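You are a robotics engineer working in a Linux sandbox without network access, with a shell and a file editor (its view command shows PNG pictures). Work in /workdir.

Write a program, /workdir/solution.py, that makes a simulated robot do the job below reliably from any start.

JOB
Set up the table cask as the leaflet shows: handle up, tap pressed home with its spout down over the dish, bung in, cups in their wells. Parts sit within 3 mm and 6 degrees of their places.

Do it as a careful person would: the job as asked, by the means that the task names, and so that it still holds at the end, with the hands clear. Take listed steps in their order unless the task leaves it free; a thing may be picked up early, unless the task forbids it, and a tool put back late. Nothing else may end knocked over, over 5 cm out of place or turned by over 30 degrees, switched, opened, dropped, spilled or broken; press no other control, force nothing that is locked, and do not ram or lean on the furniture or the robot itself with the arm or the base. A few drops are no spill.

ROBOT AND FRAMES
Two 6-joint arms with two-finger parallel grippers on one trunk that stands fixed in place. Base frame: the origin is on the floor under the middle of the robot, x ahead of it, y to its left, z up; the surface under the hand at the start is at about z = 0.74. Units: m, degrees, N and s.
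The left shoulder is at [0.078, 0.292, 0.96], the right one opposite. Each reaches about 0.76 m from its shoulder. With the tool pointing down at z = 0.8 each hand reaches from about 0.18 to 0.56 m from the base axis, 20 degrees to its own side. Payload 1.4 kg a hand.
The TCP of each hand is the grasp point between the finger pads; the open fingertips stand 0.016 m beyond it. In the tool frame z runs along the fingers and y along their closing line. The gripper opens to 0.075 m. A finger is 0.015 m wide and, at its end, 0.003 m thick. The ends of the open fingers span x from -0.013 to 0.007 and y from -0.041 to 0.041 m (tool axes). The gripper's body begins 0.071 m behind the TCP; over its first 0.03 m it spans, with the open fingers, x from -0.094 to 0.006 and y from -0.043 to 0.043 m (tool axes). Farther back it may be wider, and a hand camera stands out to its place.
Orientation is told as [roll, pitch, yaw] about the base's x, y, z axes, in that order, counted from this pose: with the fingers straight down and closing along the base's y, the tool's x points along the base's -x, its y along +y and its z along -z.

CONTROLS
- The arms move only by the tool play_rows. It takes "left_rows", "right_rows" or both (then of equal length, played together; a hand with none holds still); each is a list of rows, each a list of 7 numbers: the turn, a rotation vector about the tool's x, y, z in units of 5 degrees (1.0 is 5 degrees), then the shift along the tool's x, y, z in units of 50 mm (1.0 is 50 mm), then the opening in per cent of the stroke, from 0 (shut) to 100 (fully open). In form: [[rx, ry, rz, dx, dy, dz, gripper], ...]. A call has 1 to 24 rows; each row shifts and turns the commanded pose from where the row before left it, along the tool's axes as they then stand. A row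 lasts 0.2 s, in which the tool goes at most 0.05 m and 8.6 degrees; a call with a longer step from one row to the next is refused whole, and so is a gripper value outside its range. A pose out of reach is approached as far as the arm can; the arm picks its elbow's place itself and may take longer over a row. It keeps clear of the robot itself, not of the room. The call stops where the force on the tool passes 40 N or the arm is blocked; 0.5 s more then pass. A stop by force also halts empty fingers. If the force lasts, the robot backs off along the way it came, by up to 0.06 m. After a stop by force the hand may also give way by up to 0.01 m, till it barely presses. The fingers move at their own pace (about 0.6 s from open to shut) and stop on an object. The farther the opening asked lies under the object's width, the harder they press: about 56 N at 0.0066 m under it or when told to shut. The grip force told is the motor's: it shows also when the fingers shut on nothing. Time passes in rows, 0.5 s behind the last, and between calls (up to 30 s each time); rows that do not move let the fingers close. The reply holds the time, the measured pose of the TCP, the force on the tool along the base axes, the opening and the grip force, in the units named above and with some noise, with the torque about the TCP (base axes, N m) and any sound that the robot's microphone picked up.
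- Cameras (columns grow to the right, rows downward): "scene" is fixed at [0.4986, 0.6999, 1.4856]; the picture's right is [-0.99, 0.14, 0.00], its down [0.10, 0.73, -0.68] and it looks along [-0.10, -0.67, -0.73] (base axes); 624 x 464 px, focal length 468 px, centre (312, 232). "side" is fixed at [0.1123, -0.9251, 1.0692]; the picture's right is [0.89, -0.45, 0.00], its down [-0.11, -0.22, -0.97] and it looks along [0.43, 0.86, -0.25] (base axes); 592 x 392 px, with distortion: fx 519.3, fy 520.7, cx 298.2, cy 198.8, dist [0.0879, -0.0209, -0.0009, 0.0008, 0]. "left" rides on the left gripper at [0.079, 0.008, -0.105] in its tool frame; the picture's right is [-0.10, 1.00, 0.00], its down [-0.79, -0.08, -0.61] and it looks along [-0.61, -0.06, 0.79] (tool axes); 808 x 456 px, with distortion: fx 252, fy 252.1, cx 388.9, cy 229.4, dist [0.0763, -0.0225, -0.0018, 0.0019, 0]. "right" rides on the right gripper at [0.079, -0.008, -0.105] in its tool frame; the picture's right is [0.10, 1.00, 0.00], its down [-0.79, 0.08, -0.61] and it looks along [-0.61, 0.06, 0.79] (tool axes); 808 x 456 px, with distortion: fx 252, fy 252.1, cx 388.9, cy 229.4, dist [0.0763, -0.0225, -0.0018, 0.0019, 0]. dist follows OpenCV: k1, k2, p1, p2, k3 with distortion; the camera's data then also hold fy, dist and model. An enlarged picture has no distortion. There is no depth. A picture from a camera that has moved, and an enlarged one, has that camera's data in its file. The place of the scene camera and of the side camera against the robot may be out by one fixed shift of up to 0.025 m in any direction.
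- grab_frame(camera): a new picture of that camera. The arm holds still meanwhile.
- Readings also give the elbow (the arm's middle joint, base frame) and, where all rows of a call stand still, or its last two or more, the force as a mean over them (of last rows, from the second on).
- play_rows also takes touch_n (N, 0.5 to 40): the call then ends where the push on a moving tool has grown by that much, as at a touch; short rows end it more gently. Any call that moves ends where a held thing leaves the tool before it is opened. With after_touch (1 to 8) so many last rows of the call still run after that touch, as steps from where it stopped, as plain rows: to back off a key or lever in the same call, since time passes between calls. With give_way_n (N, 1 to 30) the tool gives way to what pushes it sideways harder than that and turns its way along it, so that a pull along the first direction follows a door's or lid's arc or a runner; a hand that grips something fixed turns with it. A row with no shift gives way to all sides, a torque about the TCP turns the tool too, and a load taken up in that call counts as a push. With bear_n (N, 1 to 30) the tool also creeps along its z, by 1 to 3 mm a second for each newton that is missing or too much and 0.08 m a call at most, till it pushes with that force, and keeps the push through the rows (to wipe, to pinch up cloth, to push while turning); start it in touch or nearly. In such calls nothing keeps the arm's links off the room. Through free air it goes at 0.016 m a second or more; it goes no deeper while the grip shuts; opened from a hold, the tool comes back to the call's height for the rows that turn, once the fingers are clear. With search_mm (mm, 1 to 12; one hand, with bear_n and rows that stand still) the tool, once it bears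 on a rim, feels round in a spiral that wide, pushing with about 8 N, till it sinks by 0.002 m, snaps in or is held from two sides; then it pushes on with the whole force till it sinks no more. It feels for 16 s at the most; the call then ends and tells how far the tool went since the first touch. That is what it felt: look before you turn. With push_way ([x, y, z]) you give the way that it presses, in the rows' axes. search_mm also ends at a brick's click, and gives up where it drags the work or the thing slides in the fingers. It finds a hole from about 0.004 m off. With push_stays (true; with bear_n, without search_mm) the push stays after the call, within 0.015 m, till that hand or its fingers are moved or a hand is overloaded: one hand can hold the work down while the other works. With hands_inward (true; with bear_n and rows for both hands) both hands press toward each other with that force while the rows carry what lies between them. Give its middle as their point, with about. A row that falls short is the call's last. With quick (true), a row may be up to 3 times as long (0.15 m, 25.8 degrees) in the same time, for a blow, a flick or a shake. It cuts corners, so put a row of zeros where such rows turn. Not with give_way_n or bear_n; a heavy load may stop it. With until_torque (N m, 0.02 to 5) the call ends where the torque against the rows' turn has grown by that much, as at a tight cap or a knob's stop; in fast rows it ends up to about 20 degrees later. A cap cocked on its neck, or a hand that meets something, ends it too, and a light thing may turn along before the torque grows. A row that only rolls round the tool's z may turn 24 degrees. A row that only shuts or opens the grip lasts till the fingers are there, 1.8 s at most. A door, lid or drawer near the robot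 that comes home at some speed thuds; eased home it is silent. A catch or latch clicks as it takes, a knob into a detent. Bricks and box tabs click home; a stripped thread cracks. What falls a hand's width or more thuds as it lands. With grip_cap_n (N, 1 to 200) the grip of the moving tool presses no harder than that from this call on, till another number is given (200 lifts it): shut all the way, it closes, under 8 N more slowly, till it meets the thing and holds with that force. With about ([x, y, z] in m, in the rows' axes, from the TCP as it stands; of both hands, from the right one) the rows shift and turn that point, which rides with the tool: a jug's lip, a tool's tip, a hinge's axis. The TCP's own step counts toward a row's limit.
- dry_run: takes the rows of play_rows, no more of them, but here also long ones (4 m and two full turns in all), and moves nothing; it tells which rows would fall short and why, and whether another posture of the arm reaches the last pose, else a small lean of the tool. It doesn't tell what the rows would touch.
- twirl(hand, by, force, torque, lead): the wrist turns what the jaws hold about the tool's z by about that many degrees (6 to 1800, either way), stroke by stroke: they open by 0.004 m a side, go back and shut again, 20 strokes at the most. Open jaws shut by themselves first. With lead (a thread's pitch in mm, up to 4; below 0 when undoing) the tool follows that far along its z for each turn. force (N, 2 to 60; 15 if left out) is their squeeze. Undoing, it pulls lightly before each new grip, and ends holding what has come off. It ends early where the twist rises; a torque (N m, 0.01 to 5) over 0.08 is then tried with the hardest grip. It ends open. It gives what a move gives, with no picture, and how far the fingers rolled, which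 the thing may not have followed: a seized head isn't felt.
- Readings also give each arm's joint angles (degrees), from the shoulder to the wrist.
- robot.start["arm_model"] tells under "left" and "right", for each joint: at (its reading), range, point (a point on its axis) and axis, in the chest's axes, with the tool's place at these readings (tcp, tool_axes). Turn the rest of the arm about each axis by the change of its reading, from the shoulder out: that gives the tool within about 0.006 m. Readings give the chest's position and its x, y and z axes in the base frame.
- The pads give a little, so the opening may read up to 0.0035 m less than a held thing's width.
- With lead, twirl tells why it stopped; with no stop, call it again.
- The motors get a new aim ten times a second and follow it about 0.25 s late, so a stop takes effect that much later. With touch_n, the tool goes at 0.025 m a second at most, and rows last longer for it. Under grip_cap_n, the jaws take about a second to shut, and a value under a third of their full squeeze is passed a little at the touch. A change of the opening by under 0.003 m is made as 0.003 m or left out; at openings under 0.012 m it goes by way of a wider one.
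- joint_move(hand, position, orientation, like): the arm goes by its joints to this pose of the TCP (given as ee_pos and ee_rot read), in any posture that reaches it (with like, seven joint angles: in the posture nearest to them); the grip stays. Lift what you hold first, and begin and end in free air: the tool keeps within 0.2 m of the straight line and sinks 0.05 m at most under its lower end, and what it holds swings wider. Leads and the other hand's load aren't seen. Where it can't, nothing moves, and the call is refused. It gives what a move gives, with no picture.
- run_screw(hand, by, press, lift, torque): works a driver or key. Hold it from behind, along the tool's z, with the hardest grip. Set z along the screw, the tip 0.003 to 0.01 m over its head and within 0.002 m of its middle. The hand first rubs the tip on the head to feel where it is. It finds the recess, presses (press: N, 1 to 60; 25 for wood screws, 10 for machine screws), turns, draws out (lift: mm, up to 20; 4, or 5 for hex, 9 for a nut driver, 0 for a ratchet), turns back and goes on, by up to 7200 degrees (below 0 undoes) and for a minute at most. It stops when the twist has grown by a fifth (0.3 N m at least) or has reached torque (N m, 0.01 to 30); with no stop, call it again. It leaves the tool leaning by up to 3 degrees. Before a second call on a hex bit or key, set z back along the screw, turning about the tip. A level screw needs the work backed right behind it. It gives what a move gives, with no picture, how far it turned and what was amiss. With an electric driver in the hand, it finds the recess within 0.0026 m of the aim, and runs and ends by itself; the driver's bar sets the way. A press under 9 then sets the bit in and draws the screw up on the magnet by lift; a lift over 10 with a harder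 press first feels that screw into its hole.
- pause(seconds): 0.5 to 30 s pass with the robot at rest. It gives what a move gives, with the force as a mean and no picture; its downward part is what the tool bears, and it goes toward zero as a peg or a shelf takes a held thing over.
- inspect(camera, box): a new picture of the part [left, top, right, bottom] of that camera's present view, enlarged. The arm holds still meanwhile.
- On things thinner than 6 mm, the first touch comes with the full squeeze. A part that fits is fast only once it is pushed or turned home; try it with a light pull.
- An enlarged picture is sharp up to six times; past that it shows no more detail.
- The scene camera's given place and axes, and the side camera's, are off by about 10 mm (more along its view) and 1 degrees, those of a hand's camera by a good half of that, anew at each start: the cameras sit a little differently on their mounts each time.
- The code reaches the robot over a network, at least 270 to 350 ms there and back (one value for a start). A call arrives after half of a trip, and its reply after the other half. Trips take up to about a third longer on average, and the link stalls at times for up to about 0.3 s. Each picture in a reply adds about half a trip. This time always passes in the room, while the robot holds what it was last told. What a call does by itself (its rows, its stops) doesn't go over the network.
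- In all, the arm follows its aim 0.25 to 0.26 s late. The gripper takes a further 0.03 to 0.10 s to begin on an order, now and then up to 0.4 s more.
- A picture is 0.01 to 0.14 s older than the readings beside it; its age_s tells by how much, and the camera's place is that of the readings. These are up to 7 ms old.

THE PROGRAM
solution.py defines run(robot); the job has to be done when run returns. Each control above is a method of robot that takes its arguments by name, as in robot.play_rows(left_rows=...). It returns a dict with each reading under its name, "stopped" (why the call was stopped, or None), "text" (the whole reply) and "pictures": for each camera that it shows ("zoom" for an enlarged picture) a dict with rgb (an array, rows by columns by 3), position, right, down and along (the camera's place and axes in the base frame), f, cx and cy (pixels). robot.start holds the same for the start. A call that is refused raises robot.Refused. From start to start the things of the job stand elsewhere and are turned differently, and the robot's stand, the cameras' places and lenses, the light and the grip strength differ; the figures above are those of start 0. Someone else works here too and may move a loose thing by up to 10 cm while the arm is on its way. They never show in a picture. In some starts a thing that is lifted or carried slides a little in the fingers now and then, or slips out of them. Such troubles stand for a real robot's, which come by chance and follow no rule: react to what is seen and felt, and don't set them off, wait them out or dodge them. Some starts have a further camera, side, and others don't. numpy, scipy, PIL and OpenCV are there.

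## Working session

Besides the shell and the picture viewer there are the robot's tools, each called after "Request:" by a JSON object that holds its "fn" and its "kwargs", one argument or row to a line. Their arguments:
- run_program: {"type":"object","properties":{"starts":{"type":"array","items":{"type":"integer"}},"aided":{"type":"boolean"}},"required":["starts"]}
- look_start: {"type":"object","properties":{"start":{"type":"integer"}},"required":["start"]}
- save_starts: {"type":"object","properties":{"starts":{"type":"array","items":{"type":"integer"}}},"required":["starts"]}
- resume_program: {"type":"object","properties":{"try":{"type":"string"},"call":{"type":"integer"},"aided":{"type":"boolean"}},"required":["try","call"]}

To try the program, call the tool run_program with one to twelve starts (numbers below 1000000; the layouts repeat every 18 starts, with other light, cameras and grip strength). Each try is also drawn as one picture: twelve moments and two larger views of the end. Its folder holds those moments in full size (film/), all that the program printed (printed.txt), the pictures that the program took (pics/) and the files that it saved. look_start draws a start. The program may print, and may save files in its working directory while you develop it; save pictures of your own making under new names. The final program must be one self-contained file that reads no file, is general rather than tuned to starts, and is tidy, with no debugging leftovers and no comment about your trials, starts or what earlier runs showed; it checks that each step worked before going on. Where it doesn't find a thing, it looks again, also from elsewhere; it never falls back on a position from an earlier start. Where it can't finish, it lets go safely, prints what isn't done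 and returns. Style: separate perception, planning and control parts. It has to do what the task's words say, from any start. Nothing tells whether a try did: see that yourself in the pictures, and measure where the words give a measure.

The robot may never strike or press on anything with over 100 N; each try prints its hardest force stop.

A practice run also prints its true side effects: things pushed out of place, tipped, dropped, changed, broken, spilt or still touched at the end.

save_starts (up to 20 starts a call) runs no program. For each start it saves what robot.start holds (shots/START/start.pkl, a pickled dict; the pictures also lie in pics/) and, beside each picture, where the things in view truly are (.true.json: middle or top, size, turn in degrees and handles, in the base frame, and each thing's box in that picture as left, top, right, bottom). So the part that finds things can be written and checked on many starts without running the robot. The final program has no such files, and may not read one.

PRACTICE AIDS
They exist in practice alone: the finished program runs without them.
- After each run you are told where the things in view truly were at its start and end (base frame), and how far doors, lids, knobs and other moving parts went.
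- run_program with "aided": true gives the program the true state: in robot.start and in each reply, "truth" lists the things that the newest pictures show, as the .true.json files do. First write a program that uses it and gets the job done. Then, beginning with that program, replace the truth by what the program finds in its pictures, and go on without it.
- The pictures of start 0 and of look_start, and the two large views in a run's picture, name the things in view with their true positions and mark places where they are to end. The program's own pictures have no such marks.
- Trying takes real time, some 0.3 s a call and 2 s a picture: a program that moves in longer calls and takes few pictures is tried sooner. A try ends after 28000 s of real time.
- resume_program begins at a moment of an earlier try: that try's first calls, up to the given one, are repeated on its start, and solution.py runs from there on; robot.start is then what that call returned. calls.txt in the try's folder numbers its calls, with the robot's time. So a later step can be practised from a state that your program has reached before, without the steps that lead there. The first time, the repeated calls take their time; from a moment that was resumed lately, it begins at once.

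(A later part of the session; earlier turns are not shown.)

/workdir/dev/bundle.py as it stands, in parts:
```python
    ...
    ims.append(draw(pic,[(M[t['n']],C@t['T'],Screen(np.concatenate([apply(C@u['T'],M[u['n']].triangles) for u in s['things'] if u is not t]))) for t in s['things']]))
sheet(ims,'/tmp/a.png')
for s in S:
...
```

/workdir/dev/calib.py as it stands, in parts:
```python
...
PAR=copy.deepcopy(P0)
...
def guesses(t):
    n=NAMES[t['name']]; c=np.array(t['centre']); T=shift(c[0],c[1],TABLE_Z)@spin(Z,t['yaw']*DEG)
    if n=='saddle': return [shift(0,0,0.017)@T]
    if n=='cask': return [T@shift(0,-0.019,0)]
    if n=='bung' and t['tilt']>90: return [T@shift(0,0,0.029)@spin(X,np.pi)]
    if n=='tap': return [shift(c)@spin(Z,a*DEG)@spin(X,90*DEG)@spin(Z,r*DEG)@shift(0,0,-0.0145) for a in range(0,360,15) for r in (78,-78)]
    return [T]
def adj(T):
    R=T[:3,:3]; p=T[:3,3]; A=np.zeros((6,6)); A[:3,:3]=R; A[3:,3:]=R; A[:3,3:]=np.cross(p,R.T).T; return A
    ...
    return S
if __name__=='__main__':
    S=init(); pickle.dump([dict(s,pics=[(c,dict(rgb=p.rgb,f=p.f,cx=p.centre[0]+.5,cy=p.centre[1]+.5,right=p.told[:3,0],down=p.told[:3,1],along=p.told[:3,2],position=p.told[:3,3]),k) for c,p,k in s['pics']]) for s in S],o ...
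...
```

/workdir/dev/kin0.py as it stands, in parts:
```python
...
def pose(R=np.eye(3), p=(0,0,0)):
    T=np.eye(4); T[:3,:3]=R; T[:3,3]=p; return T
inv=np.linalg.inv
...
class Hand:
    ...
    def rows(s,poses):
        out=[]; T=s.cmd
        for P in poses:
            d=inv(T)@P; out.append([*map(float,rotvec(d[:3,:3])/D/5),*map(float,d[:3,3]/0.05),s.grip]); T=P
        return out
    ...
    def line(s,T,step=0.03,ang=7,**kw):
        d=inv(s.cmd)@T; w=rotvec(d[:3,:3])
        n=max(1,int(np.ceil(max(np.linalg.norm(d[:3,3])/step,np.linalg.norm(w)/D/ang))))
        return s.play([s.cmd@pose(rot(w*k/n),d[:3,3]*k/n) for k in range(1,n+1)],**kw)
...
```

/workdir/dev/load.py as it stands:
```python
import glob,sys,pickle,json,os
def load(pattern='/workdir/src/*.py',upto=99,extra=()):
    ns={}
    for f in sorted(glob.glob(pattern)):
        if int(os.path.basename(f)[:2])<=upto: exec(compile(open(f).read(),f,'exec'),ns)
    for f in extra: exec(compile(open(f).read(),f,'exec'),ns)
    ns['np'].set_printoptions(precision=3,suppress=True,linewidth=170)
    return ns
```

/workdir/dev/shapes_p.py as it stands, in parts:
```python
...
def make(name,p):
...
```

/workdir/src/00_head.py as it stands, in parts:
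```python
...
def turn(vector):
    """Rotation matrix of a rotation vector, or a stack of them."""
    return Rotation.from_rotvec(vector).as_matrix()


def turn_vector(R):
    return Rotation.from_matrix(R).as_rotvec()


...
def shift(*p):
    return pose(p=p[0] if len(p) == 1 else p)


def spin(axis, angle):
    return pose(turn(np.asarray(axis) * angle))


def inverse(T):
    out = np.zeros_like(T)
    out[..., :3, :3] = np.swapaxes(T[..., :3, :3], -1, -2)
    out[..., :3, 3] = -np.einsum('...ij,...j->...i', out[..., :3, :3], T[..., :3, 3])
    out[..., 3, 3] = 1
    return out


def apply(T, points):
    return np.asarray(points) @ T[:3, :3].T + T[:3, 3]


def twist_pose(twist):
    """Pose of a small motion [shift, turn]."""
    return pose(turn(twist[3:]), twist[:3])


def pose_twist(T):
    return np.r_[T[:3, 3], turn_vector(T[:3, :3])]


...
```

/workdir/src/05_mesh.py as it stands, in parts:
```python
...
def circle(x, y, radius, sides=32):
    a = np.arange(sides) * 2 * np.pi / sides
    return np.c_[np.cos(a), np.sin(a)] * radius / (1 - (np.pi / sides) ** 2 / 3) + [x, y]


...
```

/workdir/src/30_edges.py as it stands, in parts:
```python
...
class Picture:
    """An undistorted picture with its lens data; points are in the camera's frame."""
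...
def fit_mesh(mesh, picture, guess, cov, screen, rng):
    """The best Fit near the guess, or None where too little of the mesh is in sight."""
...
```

Request:
{"fn": "run_program", "kwargs": {
  "starts": [1,13,9,17],
  "aided": true
}}

```text
start 1: the program ran to its end; ended at 487 s after 254 calls; force stops 0; side effects: none; picture: runs/007_start1/film.png
truly, at the start (base frame, m): cask plinth middle [0.506, 0.059, 0.752], turned -88.0 degrees; cask saddle middle [0.555, 0.277, 0.789], turned -93.0 degrees; cask saddle middle [0.615, 0.274, 0.789], turned -93.0 degrees; table cask middle [0.371, -0.192, 0.816], turned -93.0 degrees; wooden bung middle [0.657, 0.1, 0.754], turned 144.0 degrees; drip dish middle [0.718, 0.419, 0.751], turned 99.0 degrees; tasting cup middle [0.492, -0.292, 0.763], turned -71.0 degrees; tasting cup middle [0.584, -0.369, 0.763], turned -28.0 degrees; tasting cup middle [0.528, -0.212, 0.763], turned 127.0 degrees; tasting cup middle [0.627, -0.152, 0.763], turned -132.0 degrees; brass tap middle [0.323, 0.215, 0.749], turned -69.0 degrees; tap block middle [0.45, 0.28, 0.75], turned -90.0 degrees
truly, at the end (base frame, m): cask plinth middle [0.506, 0.059, 0.752], turned -88.0 degrees; cask saddle middle [0.555, 0.277, 0.789], turned -93.0 degrees; cask saddle middle [0.615, 0.274, 0.789], turned -93.0 degrees; table cask middle [0.371, -0.192, 0.816], turned -93.0 degrees; wooden bung middle [0.657, 0.1, 0.754], turned 144.0 degrees; drip dish middle [0.718, 0.419, 0.751], turned 99.0 degrees; tasting cup middle [0.492, -0.292, 0.763], turned -71.0 degrees; tasting cup middle [0.584, -0.369, 0.763], turned -28.0 degrees; tasting cup middle [0.528, -0.212, 0.763], turned 127.0 degrees; tasting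 cup middle [0.627, -0.152, 0.763], turned -132.0 degrees; brass tap middle [0.323, 0.215, 0.749], turned -69.0 degrees; tap block middle [0.45, 0.28, 0.75], turned -90.0 degrees

start 13: the program ran to its end; ended at 535 s after 255 calls; force stops 0; side effects: none; picture: runs/007_start13/film.png
truly, at the start (base frame, m): cask plinth middle [0.503, 0.014, 0.752], turned -94.0 degrees; cask saddle middle [0.545, 0.23, 0.789], turned -90.0 degrees; cask saddle middle [0.605, 0.23, 0.789], turned -90.0 degrees; table cask middle [0.486, -0.217, 0.816], turned 95.0 degrees; wooden bung middle [0.301, 0.183, 0.754], turned -6.0 degrees; drip dish middle [0.532, 0.389, 0.751], turned -158.0 degrees; tasting cup middle [0.358, -0.349, 0.763], turned -92.0 degrees; tasting cup middle [0.452, -0.359, 0.763], turned 91.0 degrees; tasting cup middle [0.517, -0.383, 0.763], turned 2.0 degrees; tasting cup middle [0.312, -0.133, 0.763], turned -166.0 degrees; brass tap middle [0.302, -0.005, 0.749], turned -85.0 degrees; tap block middle [0.45, 0.23, 0.75], turned -90.0 degrees; saddle rack middle [0.575, 0.23, 0.748], turned -90.0 degrees
truly, at the end (base frame, m): cask plinth middle [0.503, 0.014, 0.752], turned -94.0 degrees; cask saddle middle [0.545, 0.23, 0.789], turned -90.0 degrees; cask saddle middle [0.605, 0.23, 0.789], turned -90.0 degrees; table cask middle [0.486, -0.217, 0.816], turned 95.0 degrees; wooden bung middle [0.301, 0.183, 0.754], turned -6.0 degrees; drip dish middle [0.532, 0.389, 0.751], turned -158.0 degrees; tasting cup middle [0.358, -0.349, 0.763], turned -92.0 degrees; tasting cup middle [0.452, -0.359, 0.763], turned 91.0 degrees; tasting cup middle [0.517, -0.383, 0.763], turned 2.0 degrees; tasting cup middle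 [0.312, -0.133, 0.763], turned -166.0 degrees; brass tap middle [0.302, -0.005, 0.749], turned -85.0 degrees; tap block middle [0.45, 0.23, 0.75], turned -90.0 degrees

start 9: the program ran to its end; ended at 508 s after 255 calls; force stops 0; side effects: none; picture: runs/007_start9/film.png
truly, at the start (base frame, m): cask plinth middle [0.5, 0.06, 0.752], turned -90.0 degrees; cask saddle middle [0.547, 0.296, 0.789], turned -91.0 degrees; cask saddle middle [0.607, 0.296, 0.789], turned -91.0 degrees; table cask middle [0.599, -0.197, 0.816], turned -107.0 degrees; wooden bung middle [0.307, 0.221, 0.754], turned -87.0 degrees; drip dish middle [0.517, 0.45, 0.751], turned 42.0 degrees; tasting cup middle [0.576, -0.32, 0.763], turned -95.0 degrees; tasting cup middle [0.363, -0.176, 0.763], turned 69.0 degrees; tasting cup middle [0.47, -0.232, 0.763], turned -17.0 degrees; tasting cup middle [0.652, -0.046, 0.763], turned 74.0 degrees; brass tap middle [0.315, 0.094, 0.749], turned -45.0 degrees; tap block middle [0.45, 0.28, 0.75], turned -90.0 degrees; saddle rack middle [0.577, 0.296, 0.748], turned -91.0 degrees
truly, at the end (base frame, m): cask plinth middle [0.5, 0.06, 0.752], turned -90.0 degrees; cask saddle middle [0.547, 0.296, 0.789], turned -91.0 degrees; cask saddle middle [0.607, 0.296, 0.789], turned -91.0 degrees; table cask middle [0.599, -0.197, 0.816], turned -107.0 degrees; wooden bung middle [0.307, 0.221, 0.754], turned -87.0 degrees; drip dish middle [0.517, 0.45, 0.751], turned 42.0 degrees; tasting cup middle [0.576, -0.32, 0.763], turned -95.0 degrees; tasting cup middle [0.363, -0.176, 0.763], turned 69.0 degrees; tasting cup middle [0.47, -0.232, 0.763], turned -17.0 degrees; tasting cup middle [0.652, -0.046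, 0.763], turned 74.0 degrees; brass tap middle [0.315, 0.094, 0.749], turned -45.0 degrees; tap block middle [0.45, 0.28, 0.75], turned -90.0 degrees

start 17: the program ran to its end; ended at 517 s after 255 calls; force stops 0; side effects: none; picture: runs/007_start17/film.png
truly, at the start (base frame, m): cask plinth middle [0.477, 0.048, 0.752], turned -7.0 degrees; cask saddle middle [0.541, 0.27, 0.789], turned -95.0 degrees; cask saddle middle [0.6, 0.265, 0.789], turned -95.0 degrees; table cask middle [0.59, -0.159, 0.816], turned -90.0 degrees; wooden bung middle [0.364, 0.386, 0.754], turned 30.0 degrees; drip dish middle [0.5, 0.39, 0.751], turned -6.0 degrees; tasting cup middle [0.471, -0.173, 0.763], turned 122.0 degrees; tasting cup middle [0.479, -0.372, 0.763], turned -163.0 degrees; tasting cup middle [0.478, -0.25, 0.763], turned 104.0 degrees; tasting cup middle [0.24, -0.126, 0.763], turned -100.0 degrees; brass tap middle [0.593, 0.453, 0.749], turned -150.0 degrees; tap block middle [0.45, 0.28, 0.75], turned -90.0 degrees
truly, at the end (base frame, m): cask plinth middle [0.477, 0.048, 0.752], turned -7.0 degrees; cask saddle middle [0.541, 0.27, 0.789], turned -95.0 degrees; cask saddle middle [0.6, 0.265, 0.789], turned -95.0 degrees; table cask middle [0.59, -0.159, 0.816], turned -90.0 degrees; wooden bung middle [0.364, 0.386, 0.754], turned 30.0 degrees; drip dish middle [0.5, 0.39, 0.751], turned -6.0 degrees; tasting cup middle [0.471, -0.173, 0.763], turned 122.0 degrees; tasting cup middle [0.479, -0.372, 0.763], turned -163.0 degrees; tasting cup middle [0.478, -0.25, 0.763], turned 104.0 degrees; tasting cup middle [0.24, -0.126, 0.763], turned -100.0 degrees; brass tap middle [0.593, 0.453, 0.749], turned -150.0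 degrees; tap block middle [0.45, 0.28, 0.75], turned -90.0 degrees
```

```bash
cd /workdir && cat > dev/kinfit0.py <<'E'
exec(open('/workdir/dev/calib.py').read().split("if __name__")[0])
K={}; exec(open('/workdir/dev/kin0.py').read(),K)
M=make('plinth',PAR['plinth']); rows=[]
for f in sorted(glob.glob('/workdir/runs/00[78]_start*/kin.pkl')):
    st,out=pickle.load(open(f,'rb')); P=guesses([t for t in st['truth'] if t['name']=='cask plinth'][0])[0]
    for h in ('left','right'):
        recs=[o for o in out if o[0]==h]
        ms=[inverse(K['read_pose'](o[3],h))@Picture(o[4]).told for o in recs]
        mount=pose(Rotation.from_matrix([m[:3,:3] for m in ms]).mean().as_matrix(),np.mean([m[:3,3] for m in ms],0))
        ok=0
        for _,tag,cmd,r,z in recs:
            if tag!='plinth': continue
            pic=Picture(z); G=inverse(pic.told)@P; A=adj(inverse(G))
            cov=A@np.diag([.012**2]*3+[(2.5*DEG)**2]*3)@A.T
            fit=fit_mesh(M,pic,G,cov,None,rng)
            if fit: fit=fit_mesh(M,pic,fit.T,cov*0.03,None,rng)
            if fit: fit=Fit(M,pic,fit.T,cov*10,None,np.zeros(6))
            if not fit or fit.match<0.55: continue
            ok+=1
            qp=K['ik'](h,pic.told@inverse(mount)); qr=K['canon'](h,r[h+'_joint angles'])
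            rows.append(dict(f=f,h=h,mount=mount,P=P,T=fit.T,W=fit.weight,match=fit.match,q=qr if qp is None else qp,qr=qr,qc=K['ik'](h,cmd),F=r[h+'_contact_force'],tq=r[h+'_wrist_torque']))
        print(f,h,ok,mount[:3,3],turn_vector(mount[:3,:3]))
pickle.dump(rows,open('/tmp/kinrows.pkl','wb'))
for r in rows[:34]:
    E=inverse(K['fk'](r['h'],r['q']))@r['P']@inverse(r['T'])@inverse(r['mount'])
    print(np.round(r['q']/DEG).astype(int),np.round((r['q']-r['qc'])/DEG,2),round(r['match'],2),np.round(pose_twist(E)/np.r_[[MM]*3,[DEG]*3],1))
E
OMP_NUM_THREADS=1 python dev/kinfit0.py
```

```text
/workdir/runs/007_start1/kin.pkl left 32 [ 0.079  0.008 -0.105] [-0.496 -0.548  1.602]
/workdir/runs/007_start1/kin.pkl right 30 [ 0.08  -0.008 -0.104] [-0.533 -0.484  1.416]
/workdir/runs/007_start13/kin.pkl left 32 [ 0.079  0.008 -0.105] [-0.496 -0.547  1.601]
/workdir/runs/007_start13/kin.pkl right 31 [ 0.079 -0.008 -0.104] [-0.534 -0.484  1.415]
/workdir/runs/007_start17/kin.pkl left 32 [ 0.079  0.008 -0.105] [-0.496 -0.547  1.6  ]
/workdir/runs/007_start17/kin.pkl right 31 [ 0.08  -0.008 -0.105] [-0.534 -0.483  1.414]
/workdir/runs/007_start9/kin.pkl left 32 [ 0.079  0.007 -0.105] [-0.496 -0.546  1.599]
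/workdir/runs/007_start9/kin.pkl right 29 [ 0.079 -0.008 -0.104] [-0.535 -0.482  1.414]
[-22  29  73  69   2   9] [-0.05 -1.62  2.44 -0.16 -0.39 -0.58] 0.96 [ 5.4 -0.7 -5.1 -1.2  1.9  1.5]
[  1   6  98  65  10 107] [-0.14  0.79 -0.32  0.54 -0.6  -0.39] 0.83 [ 3.  -2.9 -4.6  2.5  1.1  1.3]
[-11  -5 113  59  18  36] [ 0.33  0.69 -0.6   1.04 -0.73  0.65] 0.92 [ 7.3 -0.9 -6.1 -0.2  2.5  0.9]
[-26   3  85  65   0  51] [ 0.2  -1.26  1.41 -0.9   0.9  -0.51] 0.97 [ 6.5 -1.4 -4.2  0.7  2.6  1.5]
[-26   5  85  65   0  50] [ 0.11  0.79  0.84 -0.45  0.69 -0.91] 0.97 [ 6.4 -1.2 -3.9  0.8  2.7  1.5]
[-27   5  83  67   0  52] [-0.46  0.81 -0.63  0.96  0.85  0.23] 0.96 [ 4.4 -2.3 -3.7  0.9  2.6  1.9]
[ -2  -3 107  64  20 -41] [-0.43  0.93 -0.73  0.95 -0.81  0.63] 0.99 [ 7.3 -1.4 -3.8 -2.1 -0.1  1.1]
[-19   8  94  61  -2  -1] [ 0.32 -1.05  1.04  0.81  0.92 -0.53] 0.96 [ 5.5 -0.5 -5.5 -1.4  1.8  1.4]
[-1 23 64 75 14 86] [-0.36 -1.18  1.16 -0.96 -0.85 -0.7 ] 0.89 [ 3.4 -3.  -4.7  2.   1.8  1.2]
[-35  -9 103  79  -3  56] [ 0.44  0.43 -0.89 -0.09  0.81  0.75] 0.93 [ 6.6  0.8 -6.6  0.8  2.6  1.5]
[-35 -10 104  80  -3  54] [ 0.27 -0.59  0.81  1.05  0.79 -0.44] 0.89 [ 6.9  0.1 -7.1  0.8  2.6  1.4]
[-36 -10 104  80  -4  55] [-0.58 -0.64  0.92  0.54 -0.69  0.38] 0.9 [ 5.8  0.5 -7.1  0.7  2.7  1.9]
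[-14  26  78  58  22 -89] [-0.28 -1.12  1.23  0.83 -0.86  0.78] 0.93 [ 3.7  0.7  1.  -1.1 -2.   1.2]
[-11  22  77  76   1  33] [-0.21  1.12 -0.16 -0.4   0.65 -0.46] 0.84 [ 3.9 -2.7 -6.2  0.   2.2  1.6]
[-63  25  87  71 -50  27] [-0.21 -1.23 -0.25  0.67  1.13  0.31] 0.9 [ 3.7  3.6 -4.9 -0.8  2.3  2.9]
[-34   6  83  65  10 -59] [-0.25  0.72  1.42  0.71 -0.64  0.64] 0.94 [ 4.5  1.6  0.5 -2.4 -0.8  1.7]
[-34   7  83  64  10 -60] [-0.67  1.01  0.83 -0.73 -0.78  0.27] 0.95 [ 4.1  1.7  0.8 -2.3 -0.8  1.7]
[-34   5  82  65  10 -60] [-0.47 -1.1   0.12  0.45 -0.78 -0.46] 0.94 [ 4.7  1.5 -0.  -2.2 -0.9  1.6]
[-14   5  90  71  -1 -14] [-0.3   0.34  0.08 -1.1   0.58 -0.56] 0.98 [ 6.2 -2.8 -5.3 -1.5  1.1  1.7]
[-10 -13 116  40  -6  57] [-0.26  0.64 -0.61  0.86  0.74 -0.44] 0.8 [ 4.7 -3.8 -4.8  1.3  2.1  1.9]
[ -9  -4 110  51  -6  29] [-0.44 -0.81  1.14 -0.82  0.55  0.57] 0.83 [ 4.7 -3.1 -7.1 -0.   2.2  1.9]
[-30  -7 113  62   4  51] [-0.09  0.32 -0.79 -0.33 -0.96 -0.98] 0.93 [ 7.8  0.6 -5.9  0.5  2.8  1.2]
[-30  -8 115  63   4  53] [-0.44 -0.73  1.08  0.73 -0.69  0.51] 0.92 [ 6.6 -0.5 -6.5  0.6  2.8  1.7]
[-31  -8 113  63   4  52] [-0.63 -0.78 -0.98  1.15 -0.92 -0.58] 0.94 [ 6.5 -0.4 -6.3  0.6  2.8  1.6]
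[  9  -8 118  31  36  96] [-0.24 -0.08 -1.1   1.55 -0.7  -0.34] 0.91 [ 4.8 -5.5 -1.5  2.1  1.4  0.5]
[ -8 -14 103  63  -9  48] [ 0.35  0.73  0.65 -0.51  0.87  0.59] 0.76 [ 5.5 -1.9 -6.9  0.8  2.3  1.8]
[-45  -5 110  53 -19  28] [ 0.17 -0.54 -1.    0.94  0.73  0.49] 0.98 [ 6.6  1.4 -4.5 -0.5  2.6  2.3]
[  5  -6 127  22  20  81] [-0.    0.16 -0.38  1.41 -0.6  -0.53] 0.74 [ 5.5 -3.6 -3.5  2.2  1.8  1. ]
[  5  -5 127  22  21  82] [-0.24  0.7  -0.76  1.29  0.92  0.45] 0.75 [ 4.9 -4.7 -2.7  2.1  1.5  1.1]
[  5  -7 127  22  21  81] [-0.21 -0.53 -0.67  1.09  0.89 -0.43] 0.76 [ 4.7 -3.9 -3.8  2.   1.6  1. ]
[-48   2 106  44 -53  27] [-0.01 -0.81  0.92 -1.    1.21  0.54] 0.84 [ 0.3  3.1 -6.6 -0.6  2.4  3.8]
[-26  31  71  44  25 -73] [-0.13 -1.63  1.88 -0.93 -0.67  0.85] 0.84 [ 2.9  2.8  2.2 -1.8 -1.4  1.2]
[48  5 89 68 28  3] [ 0.08  1.15  1.    0.55 -0.83 -0.3 ] 0.9 [ 6.4  2.6 -4.5 -0.2  1.8 -1.9]
[34  3 93 65 -7  6] [ 0.23  0.87 -0.57  0.8   0.6  -0.92] 0.96 [ 6.   3.2 -6.9  0.3  1.9 -1. ]
```

```bash
cd /workdir && cat > dev/kinfit1.py <<'E'
import sys; sys.path.insert(0,'/workdir/dev')
from load import *
globals().update(load(upto=5))
from scipy.optimize import least_squares
rows=pickle.load(open('/tmp/kinrows.pkl','rb'))
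BASE={'left':np.array([0.06,0.3,0.96]),'right':np.array([0.06,-0.3,0.96])}
AX=[Z,Y,Y,Y,X,Z]; ST=[(0,0,0),(0.02,0,0),(0,0,0.264),(-0.06,0,0.245),(0,0,0.074),(0,0,0)]
def frames(h,q):
    T=shift(BASE[h]); F=[]
    for a,s,t in zip(AX,ST,q): T=T@pose(turn(a*t),s); F.append(T)
    return F+[T@shift(0.044,0,0.1663)]
MASS=[(1,1.24,(0,0,0.13)),(2,0.85,(-0.054,0,0.12)),(3,0.46,(0,0,0.054)),(4,0.35,(0.03,0,0)),(5,0.6,(0,0,0.07))]
def grav(F):
    t=np.zeros(6)
    for k,m,c in MASS:
        p=apply(F[k],c)
        for j in range(k+1): t[j]+=np.cross(p-F[j][:3,3],[0,0,-9.81*m])@(F[j][:3,:3]@AX[j])
    return t
def adj(T):
    R=T[:3,:3]; p=T[:3,3]; A=np.zeros((6,6)); A[:3,:3]=R; A[3:,3:]=R; A[:3,3:]=np.cross(p,R.T).T; return A
groups=sorted({(r['f'],r['h']) for r in rows})
for r in rows:
    F=frames(r['h'],r['q']); r['F']=F; r['g']=grav(F); r['k']=groups.index((r['f'],r['h']))
    r['s']=np.clip((r['qc']-r['q'])/(0.5*DEG),-1,1)
    w,v=np.linalg.eigh(r['W']); 
    C=np.linalg.inv(r['W']+np.eye(6)*1e-3)+np.diag([(0.1*MM)**2]*3+[(0.03*DEG)**2]*3); r['L']=np.linalg.cholesky(np.linalg.inv(C)).T
def lin(r):
    # residual twist in plinth frame and jacobians
    C=r['F'][6]@r['mount']; pred=inverse(C)@r['P']
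    return pred
def solve(feats,name,show=False):
    # feats: list of (label, per_group, fn(r)-> dq(6) or ('frame',k,twist))
    n=len(groups); idx=[]; N=6*n
    for lab,per,fn in feats: idx.append(N); N+=n if per else 1
    x=np.zeros(N); w=np.ones(len(rows))
    for it in range(6):
        A=[];b=[];E=[]
        for r in rows:
            tw=np.zeros((7,6)); cols=[]
            for (lab,per,fn),i in zip(feats,idx):
                k,t=fn(r); j=i+(r['k'] if per else 0); tw[k]+=np.array(t)*x[j]; cols.append((j,k,np.array(t)))
            T=shift(BASE[r['h']]); F=[]
            for k in range(6):
                T=T@shift(ST[k])@twist_pose(tw[k])@spin(AX[k],r['q'][k]); F.append(T@spin(AX[k],-r['q'][k]))
            T=T@shift(0.044,0,0.1663)@twist_pose(tw[6]); F.append(T)
            C=T@r['mount']@twist_pose(x[6*r['k']:6*r['k']+6])
            e=pose_twist(inverse(r['T'])@inverse(C)@r['P'])
            J=np.zeros((6,N)); J[:,6*r['k']:6*r['k']+6]=-adj(inverse(r['P'])@C)
            ad=[-adj(inverse(r['P'])@f) for f in F]
            for j,k,t in cols: J[:,j]+=ad[k]@t
            A.append(r['L']@J); b.append(-r['L']@e); E.append(pose_twist(inverse(T)@r['P']@inverse(r['T'])@inverse(C)@T))
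        chi=np.array([np.sum(v**2) for v in b]); w=1/np.sqrt(1+chi/(4*np.median(chi)))
        A=np.concatenate([a*u for a,u in zip(A,w)]); b=np.concatenate([a*u for a,u in zip(b,w)])
        x+=np.linalg.solve(A.T@A+np.eye(N)/0.03**2*(np.median(chi)/6 if it else 1),A.T@b-x/0.03**2*(np.median(chi)/6 if it else 1))
    E=np.array(E)/np.r_[[MM]*3,[DEG]*3]
    print('==',name,'median chi2',np.median(chi).round(1),'tool resid mad',1.48*np.median(abs(E),0))
    if show:
        print('mount',(x[:6*n].reshape(n,6)/np.r_[[MM]*3,[DEG]*3]).round(2))
        for (lab,per,fn),i in zip(feats,idx): print(lab,(x[i:i+(n if per else 1)]/(MM if lab[0]=='p' else DEG)).round(2))
    return x,E
def jq(j,f): return lambda r:(j,np.r_[0,0,0,AX[j]]*f(r))
off=[(f'off{j+1}',True,jq(j,lambda r:1)) for j in range(5)]
def G(per): return [(f'g{j+1}',per,jq(j,lambda r,j=j:r['g'][j])) for j in range(1,5)]
def S(per): return [(f's{j+1}',per,jq(j,lambda r,j=j:r['s'][j])) for j in range(6)]
def SG(per): return [(f'sg{j+1}',per,jq(j,lambda r,j=j:np.tanh(r['g'][j]/0.1))) for j in range(1,5)]
if __name__=='__main__':
    print(np.array([r['g'] for r in rows]).mean(0),np.array([r['g'] for r in rows]).std(0))
    solve([],'mount'); solve(off,'off',True); solve(off+G(False),'off+g',True); solve(off+G(False)+S(False),'off+g+s',True); solve(off+G(True)+S(True),'per',True)
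E
OMP_NUM_THREADS=1 python dev/kinfit1.py
```

```text
[ 0.     5.307  4.902  0.411 -0.01  -0.   ] [0.    2.139 0.33  0.328 0.129 0.   ]
== mount median chi2 3455.2 tool resid mad [4.259 3.21  3.923 1.214 1.271 0.799]
== off median chi2 264.4 tool resid mad [1.911 2.193 2.088 0.393 0.386 0.348]
mount [[  2.14   3.28  -5.2    0.43  -1.28   0.66]
 [  1.7    1.43  -6.16   0.02   0.66  -0.79]
 [ 12.2   -2.73   0.07  -0.7   -1.44   2.13]
 [-13.66  -0.61   2.87   0.71   2.58  -2.53]
 [ 12.14   3.99   2.81   0.42  -1.62   1.51]
 [  0.19   3.38  -2.76   0.07   0.83  -0.89]
 [  6.19   1.27  -6.42  -0.53  -2.87   3.23]
 [ -8.5    2.22   8.55   0.03   1.54  -1.8 ]]
off1 [-0.22 -0.55  1.08 -0.04 -0.58  0.74  0.88 -0.19]
off2 [ 0.2   0.16  0.77  0.08  0.6  -0.48  0.33  0.53]
off3 [-0.35  0.19 -0.48 -0.34 -0.89  1.04 -0.45 -0.4 ]
off4 [ 1.47  1.14  2.    1.83  0.98 -3.02  0.72  1.22]
off5 [-1.58 -0.62  1.25  1.9  -1.8   0.55  2.02  0.68]
== off+g median chi2 228.9 tool resid mad [1.998 2.057 1.794 0.342 0.372 0.345]
mount [[  2.41   1.79  -3.14   0.4   -1.36   0.7 ]
 [  2.32  -0.02  -4.61  -0.     0.62  -0.78]
 [ 11.12  -4.59   1.38  -0.8   -1.28   2.09]
 [-14.02  -1.97   4.12   0.7    2.55  -2.44]
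 [ 11.91   2.07   4.22   0.34  -1.56   1.43]
 [ -0.07   1.82  -1.78   0.03   0.77  -0.71]
 [  5.34  -1.43  -4.98  -0.67  -2.72   3.12]
 [ -8.43   0.82   9.59   0.02   1.48  -1.81]]
off1 [-0.12 -0.54  0.96  0.06 -0.7   0.87  0.74 -0.13]
off2 [-0.21 -0.02  0.48 -0.1   0.33 -0.8   0.3   0.42]
off3 [-0.6  -0.39 -0.87 -0.87 -1.39  0.77 -1.31 -1.06]
off4 [ 1.48  1.3   2.03  1.97  1.18 -3.05  1.16  1.42]
off5 [-1.49 -0.6   1.11  1.95 -1.93  0.66  1.9   0.7 ]
g2 [0.02]
g3 [0.06]
g4 [0.44]
g5 [0.12]
== off+g+s median chi2 167.1 tool resid mad [1.96  1.878 1.685 0.297 0.4   0.304]
mount [[  1.87   1.14  -3.69   0.28  -1.32   0.72]
 [  2.68  -0.36  -5.09  -0.05   0.65  -0.72]
 [ 11.25  -4.54   0.88  -0.78  -1.3    2.01]
 [-13.82  -2.1    3.37   0.65   2.55  -2.41]
 [ 11.76   2.35   4.21   0.35  -1.55   1.54]
 [ -0.43   1.88  -1.95   0.07   0.84  -0.74]
 [  5.35  -1.04  -5.79  -0.63  -2.72   3.14]
 [ -8.09   0.26   9.29  -0.08   1.46  -1.81]]
off1 [-0.08 -0.47  0.94  0.09 -0.66  0.85  0.72 -0.17]
off2 [ 0.03  0.19  0.75  0.21  0.4  -0.75  0.38  0.52]
off3 [-0.75 -0.67 -1.09 -1.11 -1.41  0.76 -1.13 -1.14]
off4 [ 1.57  1.52  2.15  2.09  1.28 -3.01  0.97  1.55]
off5 [-1.52 -0.51  1.09  1.94 -1.9   0.65  1.95  0.73]
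g2 [0.02]
g3 [0.04]
g4 [0.42]
g5 [-0.13]
s1 [-0.22]
s2 [-0.05]
s3 [-0.02]
s4 [-0.04]
s5 [-0.07]
s6 [-0.11]
== per median chi2 124.3 tool resid mad [1.758 1.586 1.693 0.311 0.358 0.283]
mount [[  0.51   2.21  -7.09   0.21  -1.16   0.86]
 [  3.15   0.48  -5.82  -0.01   0.63  -0.8 ]
 [ 10.66  -5.31   0.84  -0.84  -1.2    2.  ]
 [-13.    -3.07   3.2    0.61   2.36  -2.41]
 [ 11.77   3.42   3.73   0.44  -1.57   1.6 ]
 [ -1.42   2.89   0.26   0.26   1.03  -0.83]
 [  5.97   0.01  -6.07  -0.57  -2.82   3.16]
 [ -8.11  -1.13  10.97  -0.12   1.42  -1.89]]
off1 [-0.08 -0.51  0.82  0.2  -0.66  0.61  0.77 -0.17]
off2 [ 1.52  0.67  0.97  0.82  0.17 -2.12 -0.14  0.35]
off3 [-2.08 -1.63 -2.59 -4.5  -0.98  1.43  0.84 -0.23]
off4 [ 1.8   1.85  2.4   2.72  1.1  -3.16  0.34  1.74]
off5 [-1.54 -0.5   0.97  1.98 -1.91  0.39  1.99  0.68]
g2 [-0.05 -0.01  0.01 -0.02  0.06  0.11  0.04  0.01]
g3 [ 0.15  0.15  0.28  0.6  -0.02  0.07 -0.21 -0.18]
g4 [ 0.05  0.13  0.36 -0.06  0.48  0.12  0.64  0.92]
g5 [-2.32 -0.42 -0.15  0.02  0.15  1.   -0.26  0.63]
s1 [-0.27 -0.13 -0.23 -0.22 -0.19 -0.22 -0.25 -0.24]
s2 [-0.02 -0.05 -0.11 -0.05 -0.12 -0.03 -0.08 -0.06]
s3 [-0.    0.01 -0.06 -0.01 -0.03 -0.03 -0.04 -0.03]
s4 [-0.04 -0.07 -0.01 -0.03 -0.03 -0.02 -0.04 -0.05]
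s5 [-0.24 -0.07 -0.06  0.    0.04 -0.04 -0.07 -0.11]
s6 [-0.13 -0.23 -0.14 -0.12 -0.09 -0.05 -0.12 -0.02]
```

```bash
cd /workdir && cat > /tmp/t2.py <<'E'
exec(open('/workdir/dev/kinfit1.py').read().split("if __name__")[0])
E6=np.eye(6)
b=off+G(False)+S(False)
base=[(f'pbase{k}',True,lambda r,k=k:(0,E6[k])) for k in range(3)]
baser=[(f'rbase{k}',True,lambda r,k=k:(0,E6[3+k])) for k in range(2)]
lin_=[(f'lin{j+1}',True,jq(j,lambda r,j=j:r['q'][j]-[0,0,1.6,1,0,0][j])) for j in range(6)]
quad=[(f'quad{j+1}',True,jq(j,lambda r,j=j:(r['q'][j]-[0,0,1.6,1,0,0][j])**2)) for j in range(6)]
ln=[(f'plen{k}{a}',True,lambda r,k=k,a=a:(k,E6[a])) for k in (1,2,3,4) for a in (2,)]+[('pside',True,lambda r:(4,E6[1])),('px',True,lambda r:(5,E6[0])),('py',True,lambda r:(5,E6[1]))]
tw=[(f'tw{k}{a}',True,lambda r,k=k,a=a:(k,E6[a])) for k,a in ((1,3),(2,3),(2,5),(3,3),(3,5),(4,5),(5,4))]
solve(b+base,'base',True); solve(b+base+baser,'baser'); solve(b+base+lin_,'lin',True); solve(b+base+lin_+quad,'quad'); solve(b+base+ln,'len'); solve(b+base+tw,'tw')
E
OMP_NUM_THREADS=1 python /tmp/t2.py
```

```text
== base median chi2 48.2 tool resid mad [1.977 1.73  1.716 0.346 0.399 0.158]
mount [[  0.15  -0.3   -7.21  -0.07  -1.14   0.83]
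 [  6.44   2.05  -8.08   0.05   0.26  -0.65]
 [  5.32  -1.36  -1.71  -0.43  -0.52   1.61]
 [-12.39  -3.95  -1.62   0.14   2.26  -2.39]
 [ 10.63   2.92   2.58   0.33  -1.37   1.51]
 [ -3.69  -0.71   2.12   0.03   1.36  -0.99]
 [  4.47   0.36  -6.44  -0.5   -2.59   3.11]
 [ -7.15   0.14   6.66  -0.24   1.24  -1.78]]
off1 [-0.22  0.38 -0.28  0.18 -0.97 -0.14  0.47  0.1 ]
off2 [-0.8  -0.45 -0.59 -0.86 -0.32 -0.61 -0.62 -0.73]
off3 [1.65 1.36 1.08 1.28 0.85 1.48 1.27 0.68]
off4 [ 1.23  1.11  2.06  1.82  0.63 -3.53  0.18  1.8 ]
off5 [-1.46 -0.57  1.29  2.08 -1.91  0.58  2.15  0.71]
g2 [0.06]
g3 [-0.13]
g4 [0.5]
g5 [0.54]
s1 [-0.23]
s2 [-0.06]
s3 [-0.02]
s4 [-0.04]
s5 [-0.07]
s6 [-0.05]
pbase0 [  9.97  11.75  13.73   8.67   6.35 -10.77   4.96   8.09]
pbase1 [-3.15 -4.07  7.13  6.23  0.08  3.9   2.15  2.22]
pbase2 [ 2.32  1.79 -1.49 -0.81  3.1   5.06  2.28 -1.91]
== baser median chi2 27.2 tool resid mad [0.611 0.799 0.79  0.119 0.121 0.099]
== lin median chi2 42.5 tool resid mad [1.781 1.802 1.445 0.332 0.361 0.158]
mount [[  0.31   0.54  -8.5   -0.06  -1.14   0.8 ]
 [  6.81   2.46  -8.98   0.12   0.22  -0.68]
 [  5.54  -1.75  -0.39  -0.37  -0.56   1.64]
 [-12.72  -4.64  -1.42   0.08   2.27  -2.34]
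 [ 10.87   4.01   1.85   0.42  -1.4    1.49]
 [ -3.53   0.19   2.12   0.1    1.4   -1.07]
 [  4.47   0.81  -6.6   -0.47  -2.6    3.15]
 [ -6.81  -0.44   7.71  -0.24   1.15  -1.79]]
off1 [-0.22  0.36 -0.27  0.09 -0.94 -0.2   0.4   0.17]
off2 [-0.78  0.08 -0.36 -1.11 -0.24 -0.54 -0.02 -0.49]
off3 [ 1.52  0.35  0.19  0.89  0.19  1.17  0.4  -0.15]
off4 [ 0.58  0.98  1.95  1.75  0.37 -4.03 -0.29  1.7 ]
off5 [-1.5  -0.56  1.32  2.12 -1.92  0.49  2.17  0.69]
g2 [0.02]
g3 [0.04]
g4 [0.65]
g5 [1.9]
s1 [-0.23]
s2 [-0.06]
s3 [-0.03]
s4 [-0.04]
s5 [-0.07]
s6 [-0.06]
pbase0 [ 10.85  11.39  12.48  10.15   6.16 -10.37   3.12   7.56]
pbase1 [-3.88 -3.99  7.86  7.36 -0.26  3.9   2.71  1.66]
pbase2 [ 3.48  4.   -0.25 -0.01  2.41  6.61  3.48 -0.13]
lin1 [ 0.02  0.01 -0.07  0.23 -0.04 -0.03 -0.29 -0.11]
lin2 [0.76 0.86 0.45 0.77 0.73 0.63 0.28 0.49]
lin3 [0.29 0.59 0.21 0.23 0.27 0.27 0.1  0.17]
lin4 [0.68 0.71 0.26 0.3  0.49 0.59 0.42 0.24]
lin5 [0.51 0.49 0.38 0.39 0.61 0.4  0.53 0.26]
lin6 [ 0.02  0.03 -0.04  0.05  0.03 -0.06 -0.05  0.1 ]
== quad median chi2 40.0 tool resid mad [1.77  1.879 1.394 0.357 0.352 0.16 ]
== len median chi2 40.7 tool resid mad [1.621 1.392 1.49  0.314 0.322 0.162]
== tw median chi2 40.4 tool resid mad [1.594 1.58  1.414 0.31  0.344 0.146]
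```

```bash
cd /workdir && python - <<'E'
s=open('/tmp/t2.py').read().rsplit('\n',2)[0]
s+='''
b=off+G(False)+S(False)+base+baser
solve(b,'baser',True)
solve(off+G(True)+S(False)+base+baser,'gper',True); solve(off+G(False)+S(True)+base+baser,'sper',True); solve(b+lin_,'lin',True); solve(b+lin_+quad,'quad'); solve(b+ln,'len'); solve(b+tw,'tw'); solve(b+SG(False),'sg',True)
'''
open('/tmp/t2.py','w').write(s)
E
OMP_NUM_THREADS=1 python /tmp/t2.py | awk '/^==/{n++; print; next} n==1{print; next} n==2&&/^g/{print} n==3&&/^s/{print} n==4&&/^lin/{print} n==8&&/^(s|g)/{print}'
```

```text
== baser median chi2 27.2 tool resid mad [0.611 0.799 0.79  0.119 0.121 0.099]
mount [[  1.09  -1.27  -7.12  -0.17  -1.26   0.76]
 [  4.63   1.56  -7.33   0.06   0.46  -0.5 ]
 [  5.74  -1.83  -1.65  -0.43  -0.57   1.48]
 [-12.69  -4.59  -0.62   0.15   2.31  -2.38]
 [ 11.15   3.09   2.99   0.39  -1.43   1.46]
 [ -4.32  -1.2    3.16   0.04   1.45  -0.91]
 [  5.58   0.24  -5.88  -0.45  -2.73   3.  ]
 [ -7.87  -0.7    7.71  -0.2    1.33  -1.62]]
off1 [-0.07  0.21 -0.23  0.03 -0.91 -0.29  0.56 -0.02]
off2 [ 0.51  0.32  0.29 -0.03  0.8   0.07  0.7   0.06]
off3 [ 0.53  0.37  0.17  0.51 -0.05  0.59  0.27  0.05]
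off4 [ 1.33  1.21  2.13  1.72  0.62 -3.45  0.2   1.57]
off5 [-1.46 -0.54  1.29  2.06 -1.96  0.55  2.14  0.6 ]
g2 [0.04]
g3 [-0.01]
g4 [0.41]
g5 [1.07]
s1 [-0.23]
s2 [-0.05]
s3 [-0.02]
s4 [-0.04]
s5 [-0.07]
s6 [-0.05]
pbase0 [  6.27   7.46  11.11   5.02   3.03 -14.03   1.68   4.91]
pbase1 [-5.13 -2.44  5.73  7.75 -0.66  4.88  1.04  2.99]
pbase2 [ 0.53  0.08 -2.37 -0.57  0.62  4.72  0.32 -0.91]
rbase0 [ 0.17 -0.13  0.22 -0.2  -0.12 -0.1   0.   -0.25]
rbase1 [-1.1  -0.82 -0.85 -0.81 -1.03 -0.64 -1.16 -0.84]
== gper median chi2 26.0 tool resid mad [0.637 0.741 0.817 0.107 0.125 0.092]
g2 [0.04 0.03 0.03 0.05 0.06 0.05 0.04 0.05]
g3 [ 0.07 -0.08  0.07  0.15 -0.03 -0.02 -0.16 -0.04]
g4 [0.35 0.37 0.3  0.33 0.36 0.22 0.71 0.58]
g5 [1.36 1.33 0.74 1.3  0.56 1.12 1.24 1.22]
== sper median chi2 23.2 tool resid mad [0.624 0.749 0.801 0.118 0.116 0.09 ]
s1 [-0.24 -0.21 -0.23 -0.22 -0.24 -0.21 -0.26 -0.33]
s2 [-0.05 -0.04 -0.07 -0.06 -0.06 -0.03 -0.07 -0.05]
s3 [-0.03 -0.01 -0.03 -0.02 -0.01 -0.03 -0.04 -0.01]
s4 [-0.04 -0.04 -0.04 -0.03 -0.03 -0.04 -0.03 -0.05]
s5 [-0.11 -0.08 -0.02 -0.11 -0.05 -0.05 -0.1  -0.09]
s6 [-0.07 -0.1  -0.06 -0.02 -0.04 -0.04 -0.05 -0.07]
== lin median chi2 24.3 tool resid mad [0.684 0.825 0.631 0.113 0.121 0.097]
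lin1 [-0.02  0.01  0.01  0.14  0.09 -0.19 -0.12  0.04]
lin2 [0.37 0.5  0.18 0.38 0.69 0.16 0.19 0.45]
lin3 [0.22 0.37 0.16 0.1  0.34 0.13 0.1  0.24]
lin4 [0.38 0.57 0.44 0.2  0.46 0.51 0.34 0.32]
lin5 [0.11 0.09 0.28 0.12 0.35 0.05 0.19 0.17]
lin6 [ 0.02  0.06 -0.02  0.03  0.04 -0.04 -0.03  0.08]
== quad median chi2 19.5 tool resid mad [0.614 0.783 0.584 0.11  0.106 0.093]
== len median chi2 23.3 tool resid mad [0.579 0.823 0.74  0.106 0.116 0.097]
== tw median chi2 22.8 tool resid mad [0.615 0.775 0.839 0.116 0.122 0.108]
== sg median chi2 23.2 tool resid mad [0.583 0.847 0.775 0.109 0.11  0.097]
g2 [0.04]
g3 [-0.01]
g4 [0.32]
g5 [0.24]
s1 [-0.24]
s2 [-0.05]
s3 [-0.02]
s4 [-0.03]
s5 [-0.07]
s6 [-0.05]
sg2 [0.05]
sg3 [0.42]
sg4 [0.1]
sg5 [0.17]
```

```bash
cd /workdir
cat > /tmp/t3.py <<'E'
exec(open('/workdir/dev/kinfit1.py').read().split("if __name__")[0])
raw=pickle.load(open('/tmp/kinrows.pkl','rb'))
E=[];Tq=[];Gv=[]
for r,r0 in zip(rows,raw):
    F=r['F']; p=F[6][:3,3]
    J=np.array([np.r_[np.cross(F[j][:3,:3]@AX[j],p-F[j][:3,3]),F[j][:3,:3]@AX[j]] for j in range(6)]).T
    Tq.append(J.T@np.r_[r0['F'],r0['tq']]); E.append(r['q']-r['qc']); Gv.append(r['g'])
E,Tq,Gv=map(np.array,(E,Tq,Gv))
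for j in range(6):
    A=np.c_[E[:,j],np.sign(E[:,j]),np.ones(len(E)),Gv[:,j]]; c=np.linalg.lstsq(A,Tq[:,j],rcond=None)[0]
    print(j+1,c,'res',np.std(A@c-Tq[:,j]).round(3),'of',np.std(Tq[:,j]).round(3))
from PIL import Image
im=np.full((600,1500,3),255,'u1')
for j in range(6):
    ox,oy=(j%3)*500,(j//3)*300
    x=Gv[:,j] if j in(1,2,3,4) else np.array([r['q'][j] for r in rows])
    cv2.line(im,(ox,oy+150),(ox+500,oy+150),(0,0,0))
    for s in(-1,1): cv2.line(im,(ox,oy+150+s*55),(ox+500,oy+150+s*55),(200,200,200))
    for a,e,r in zip(x,E[:,j],rows): cv2.circle(im,(int(ox+20+460*(a-x.min())/np.ptp(x)),int(oy+150-e/DEG*55)),3,[(255,0,0),(0,0,255),(0,160,0),(200,150,0),(200,0,200),(0,180,180),(0,0,0),(130,130,130)][r['k']],-1)
    cv2.putText(im,f'J{j+1} {x.min():.2f}..{x.max():.2f}',(ox+10,oy+20),0,0.6,(0,0,0))
Image.fromarray(im).save('/tmp/a.png')
st,out=pickle.load(open('/workdir/runs/007_start13/kin.pkl','rb'))
ims=[(255*(o[4]['rgb']/255.)**0.5).astype('u1') for o in out if o[1]=='own']
print([(o[3][o[0]+'_grip_width']) for o in out if o[1]=='own'])
Image.fromarray(np.vstack([np.hstack([ims[k],ims[k+3]]) for k in range(3)])).save('/tmp/b.png')
E
OMP_NUM_THREADS=1 python /tmp/t3.py
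```

```text
1 [17.233  0.068  0.042  0.   ] res 0.419 of 0.451
2 [-12.039   0.024  -0.24    0.055] res 0.532 of 0.581
3 [43.905  0.531 -0.424  0.082] res 0.615 of 1.359
4 [-21.5     0.076   0.157  -0.09 ] res 0.868 of 0.908
5 [ 3.649 -0.039 -0.008  0.057] res 0.164 of 0.165
6 [2.329 0.023 0.015 0.   ] res 0.136 of 0.144
[0.075, 0.0381, 0.0109, 0.075, 0.0381, 0.0109]
```

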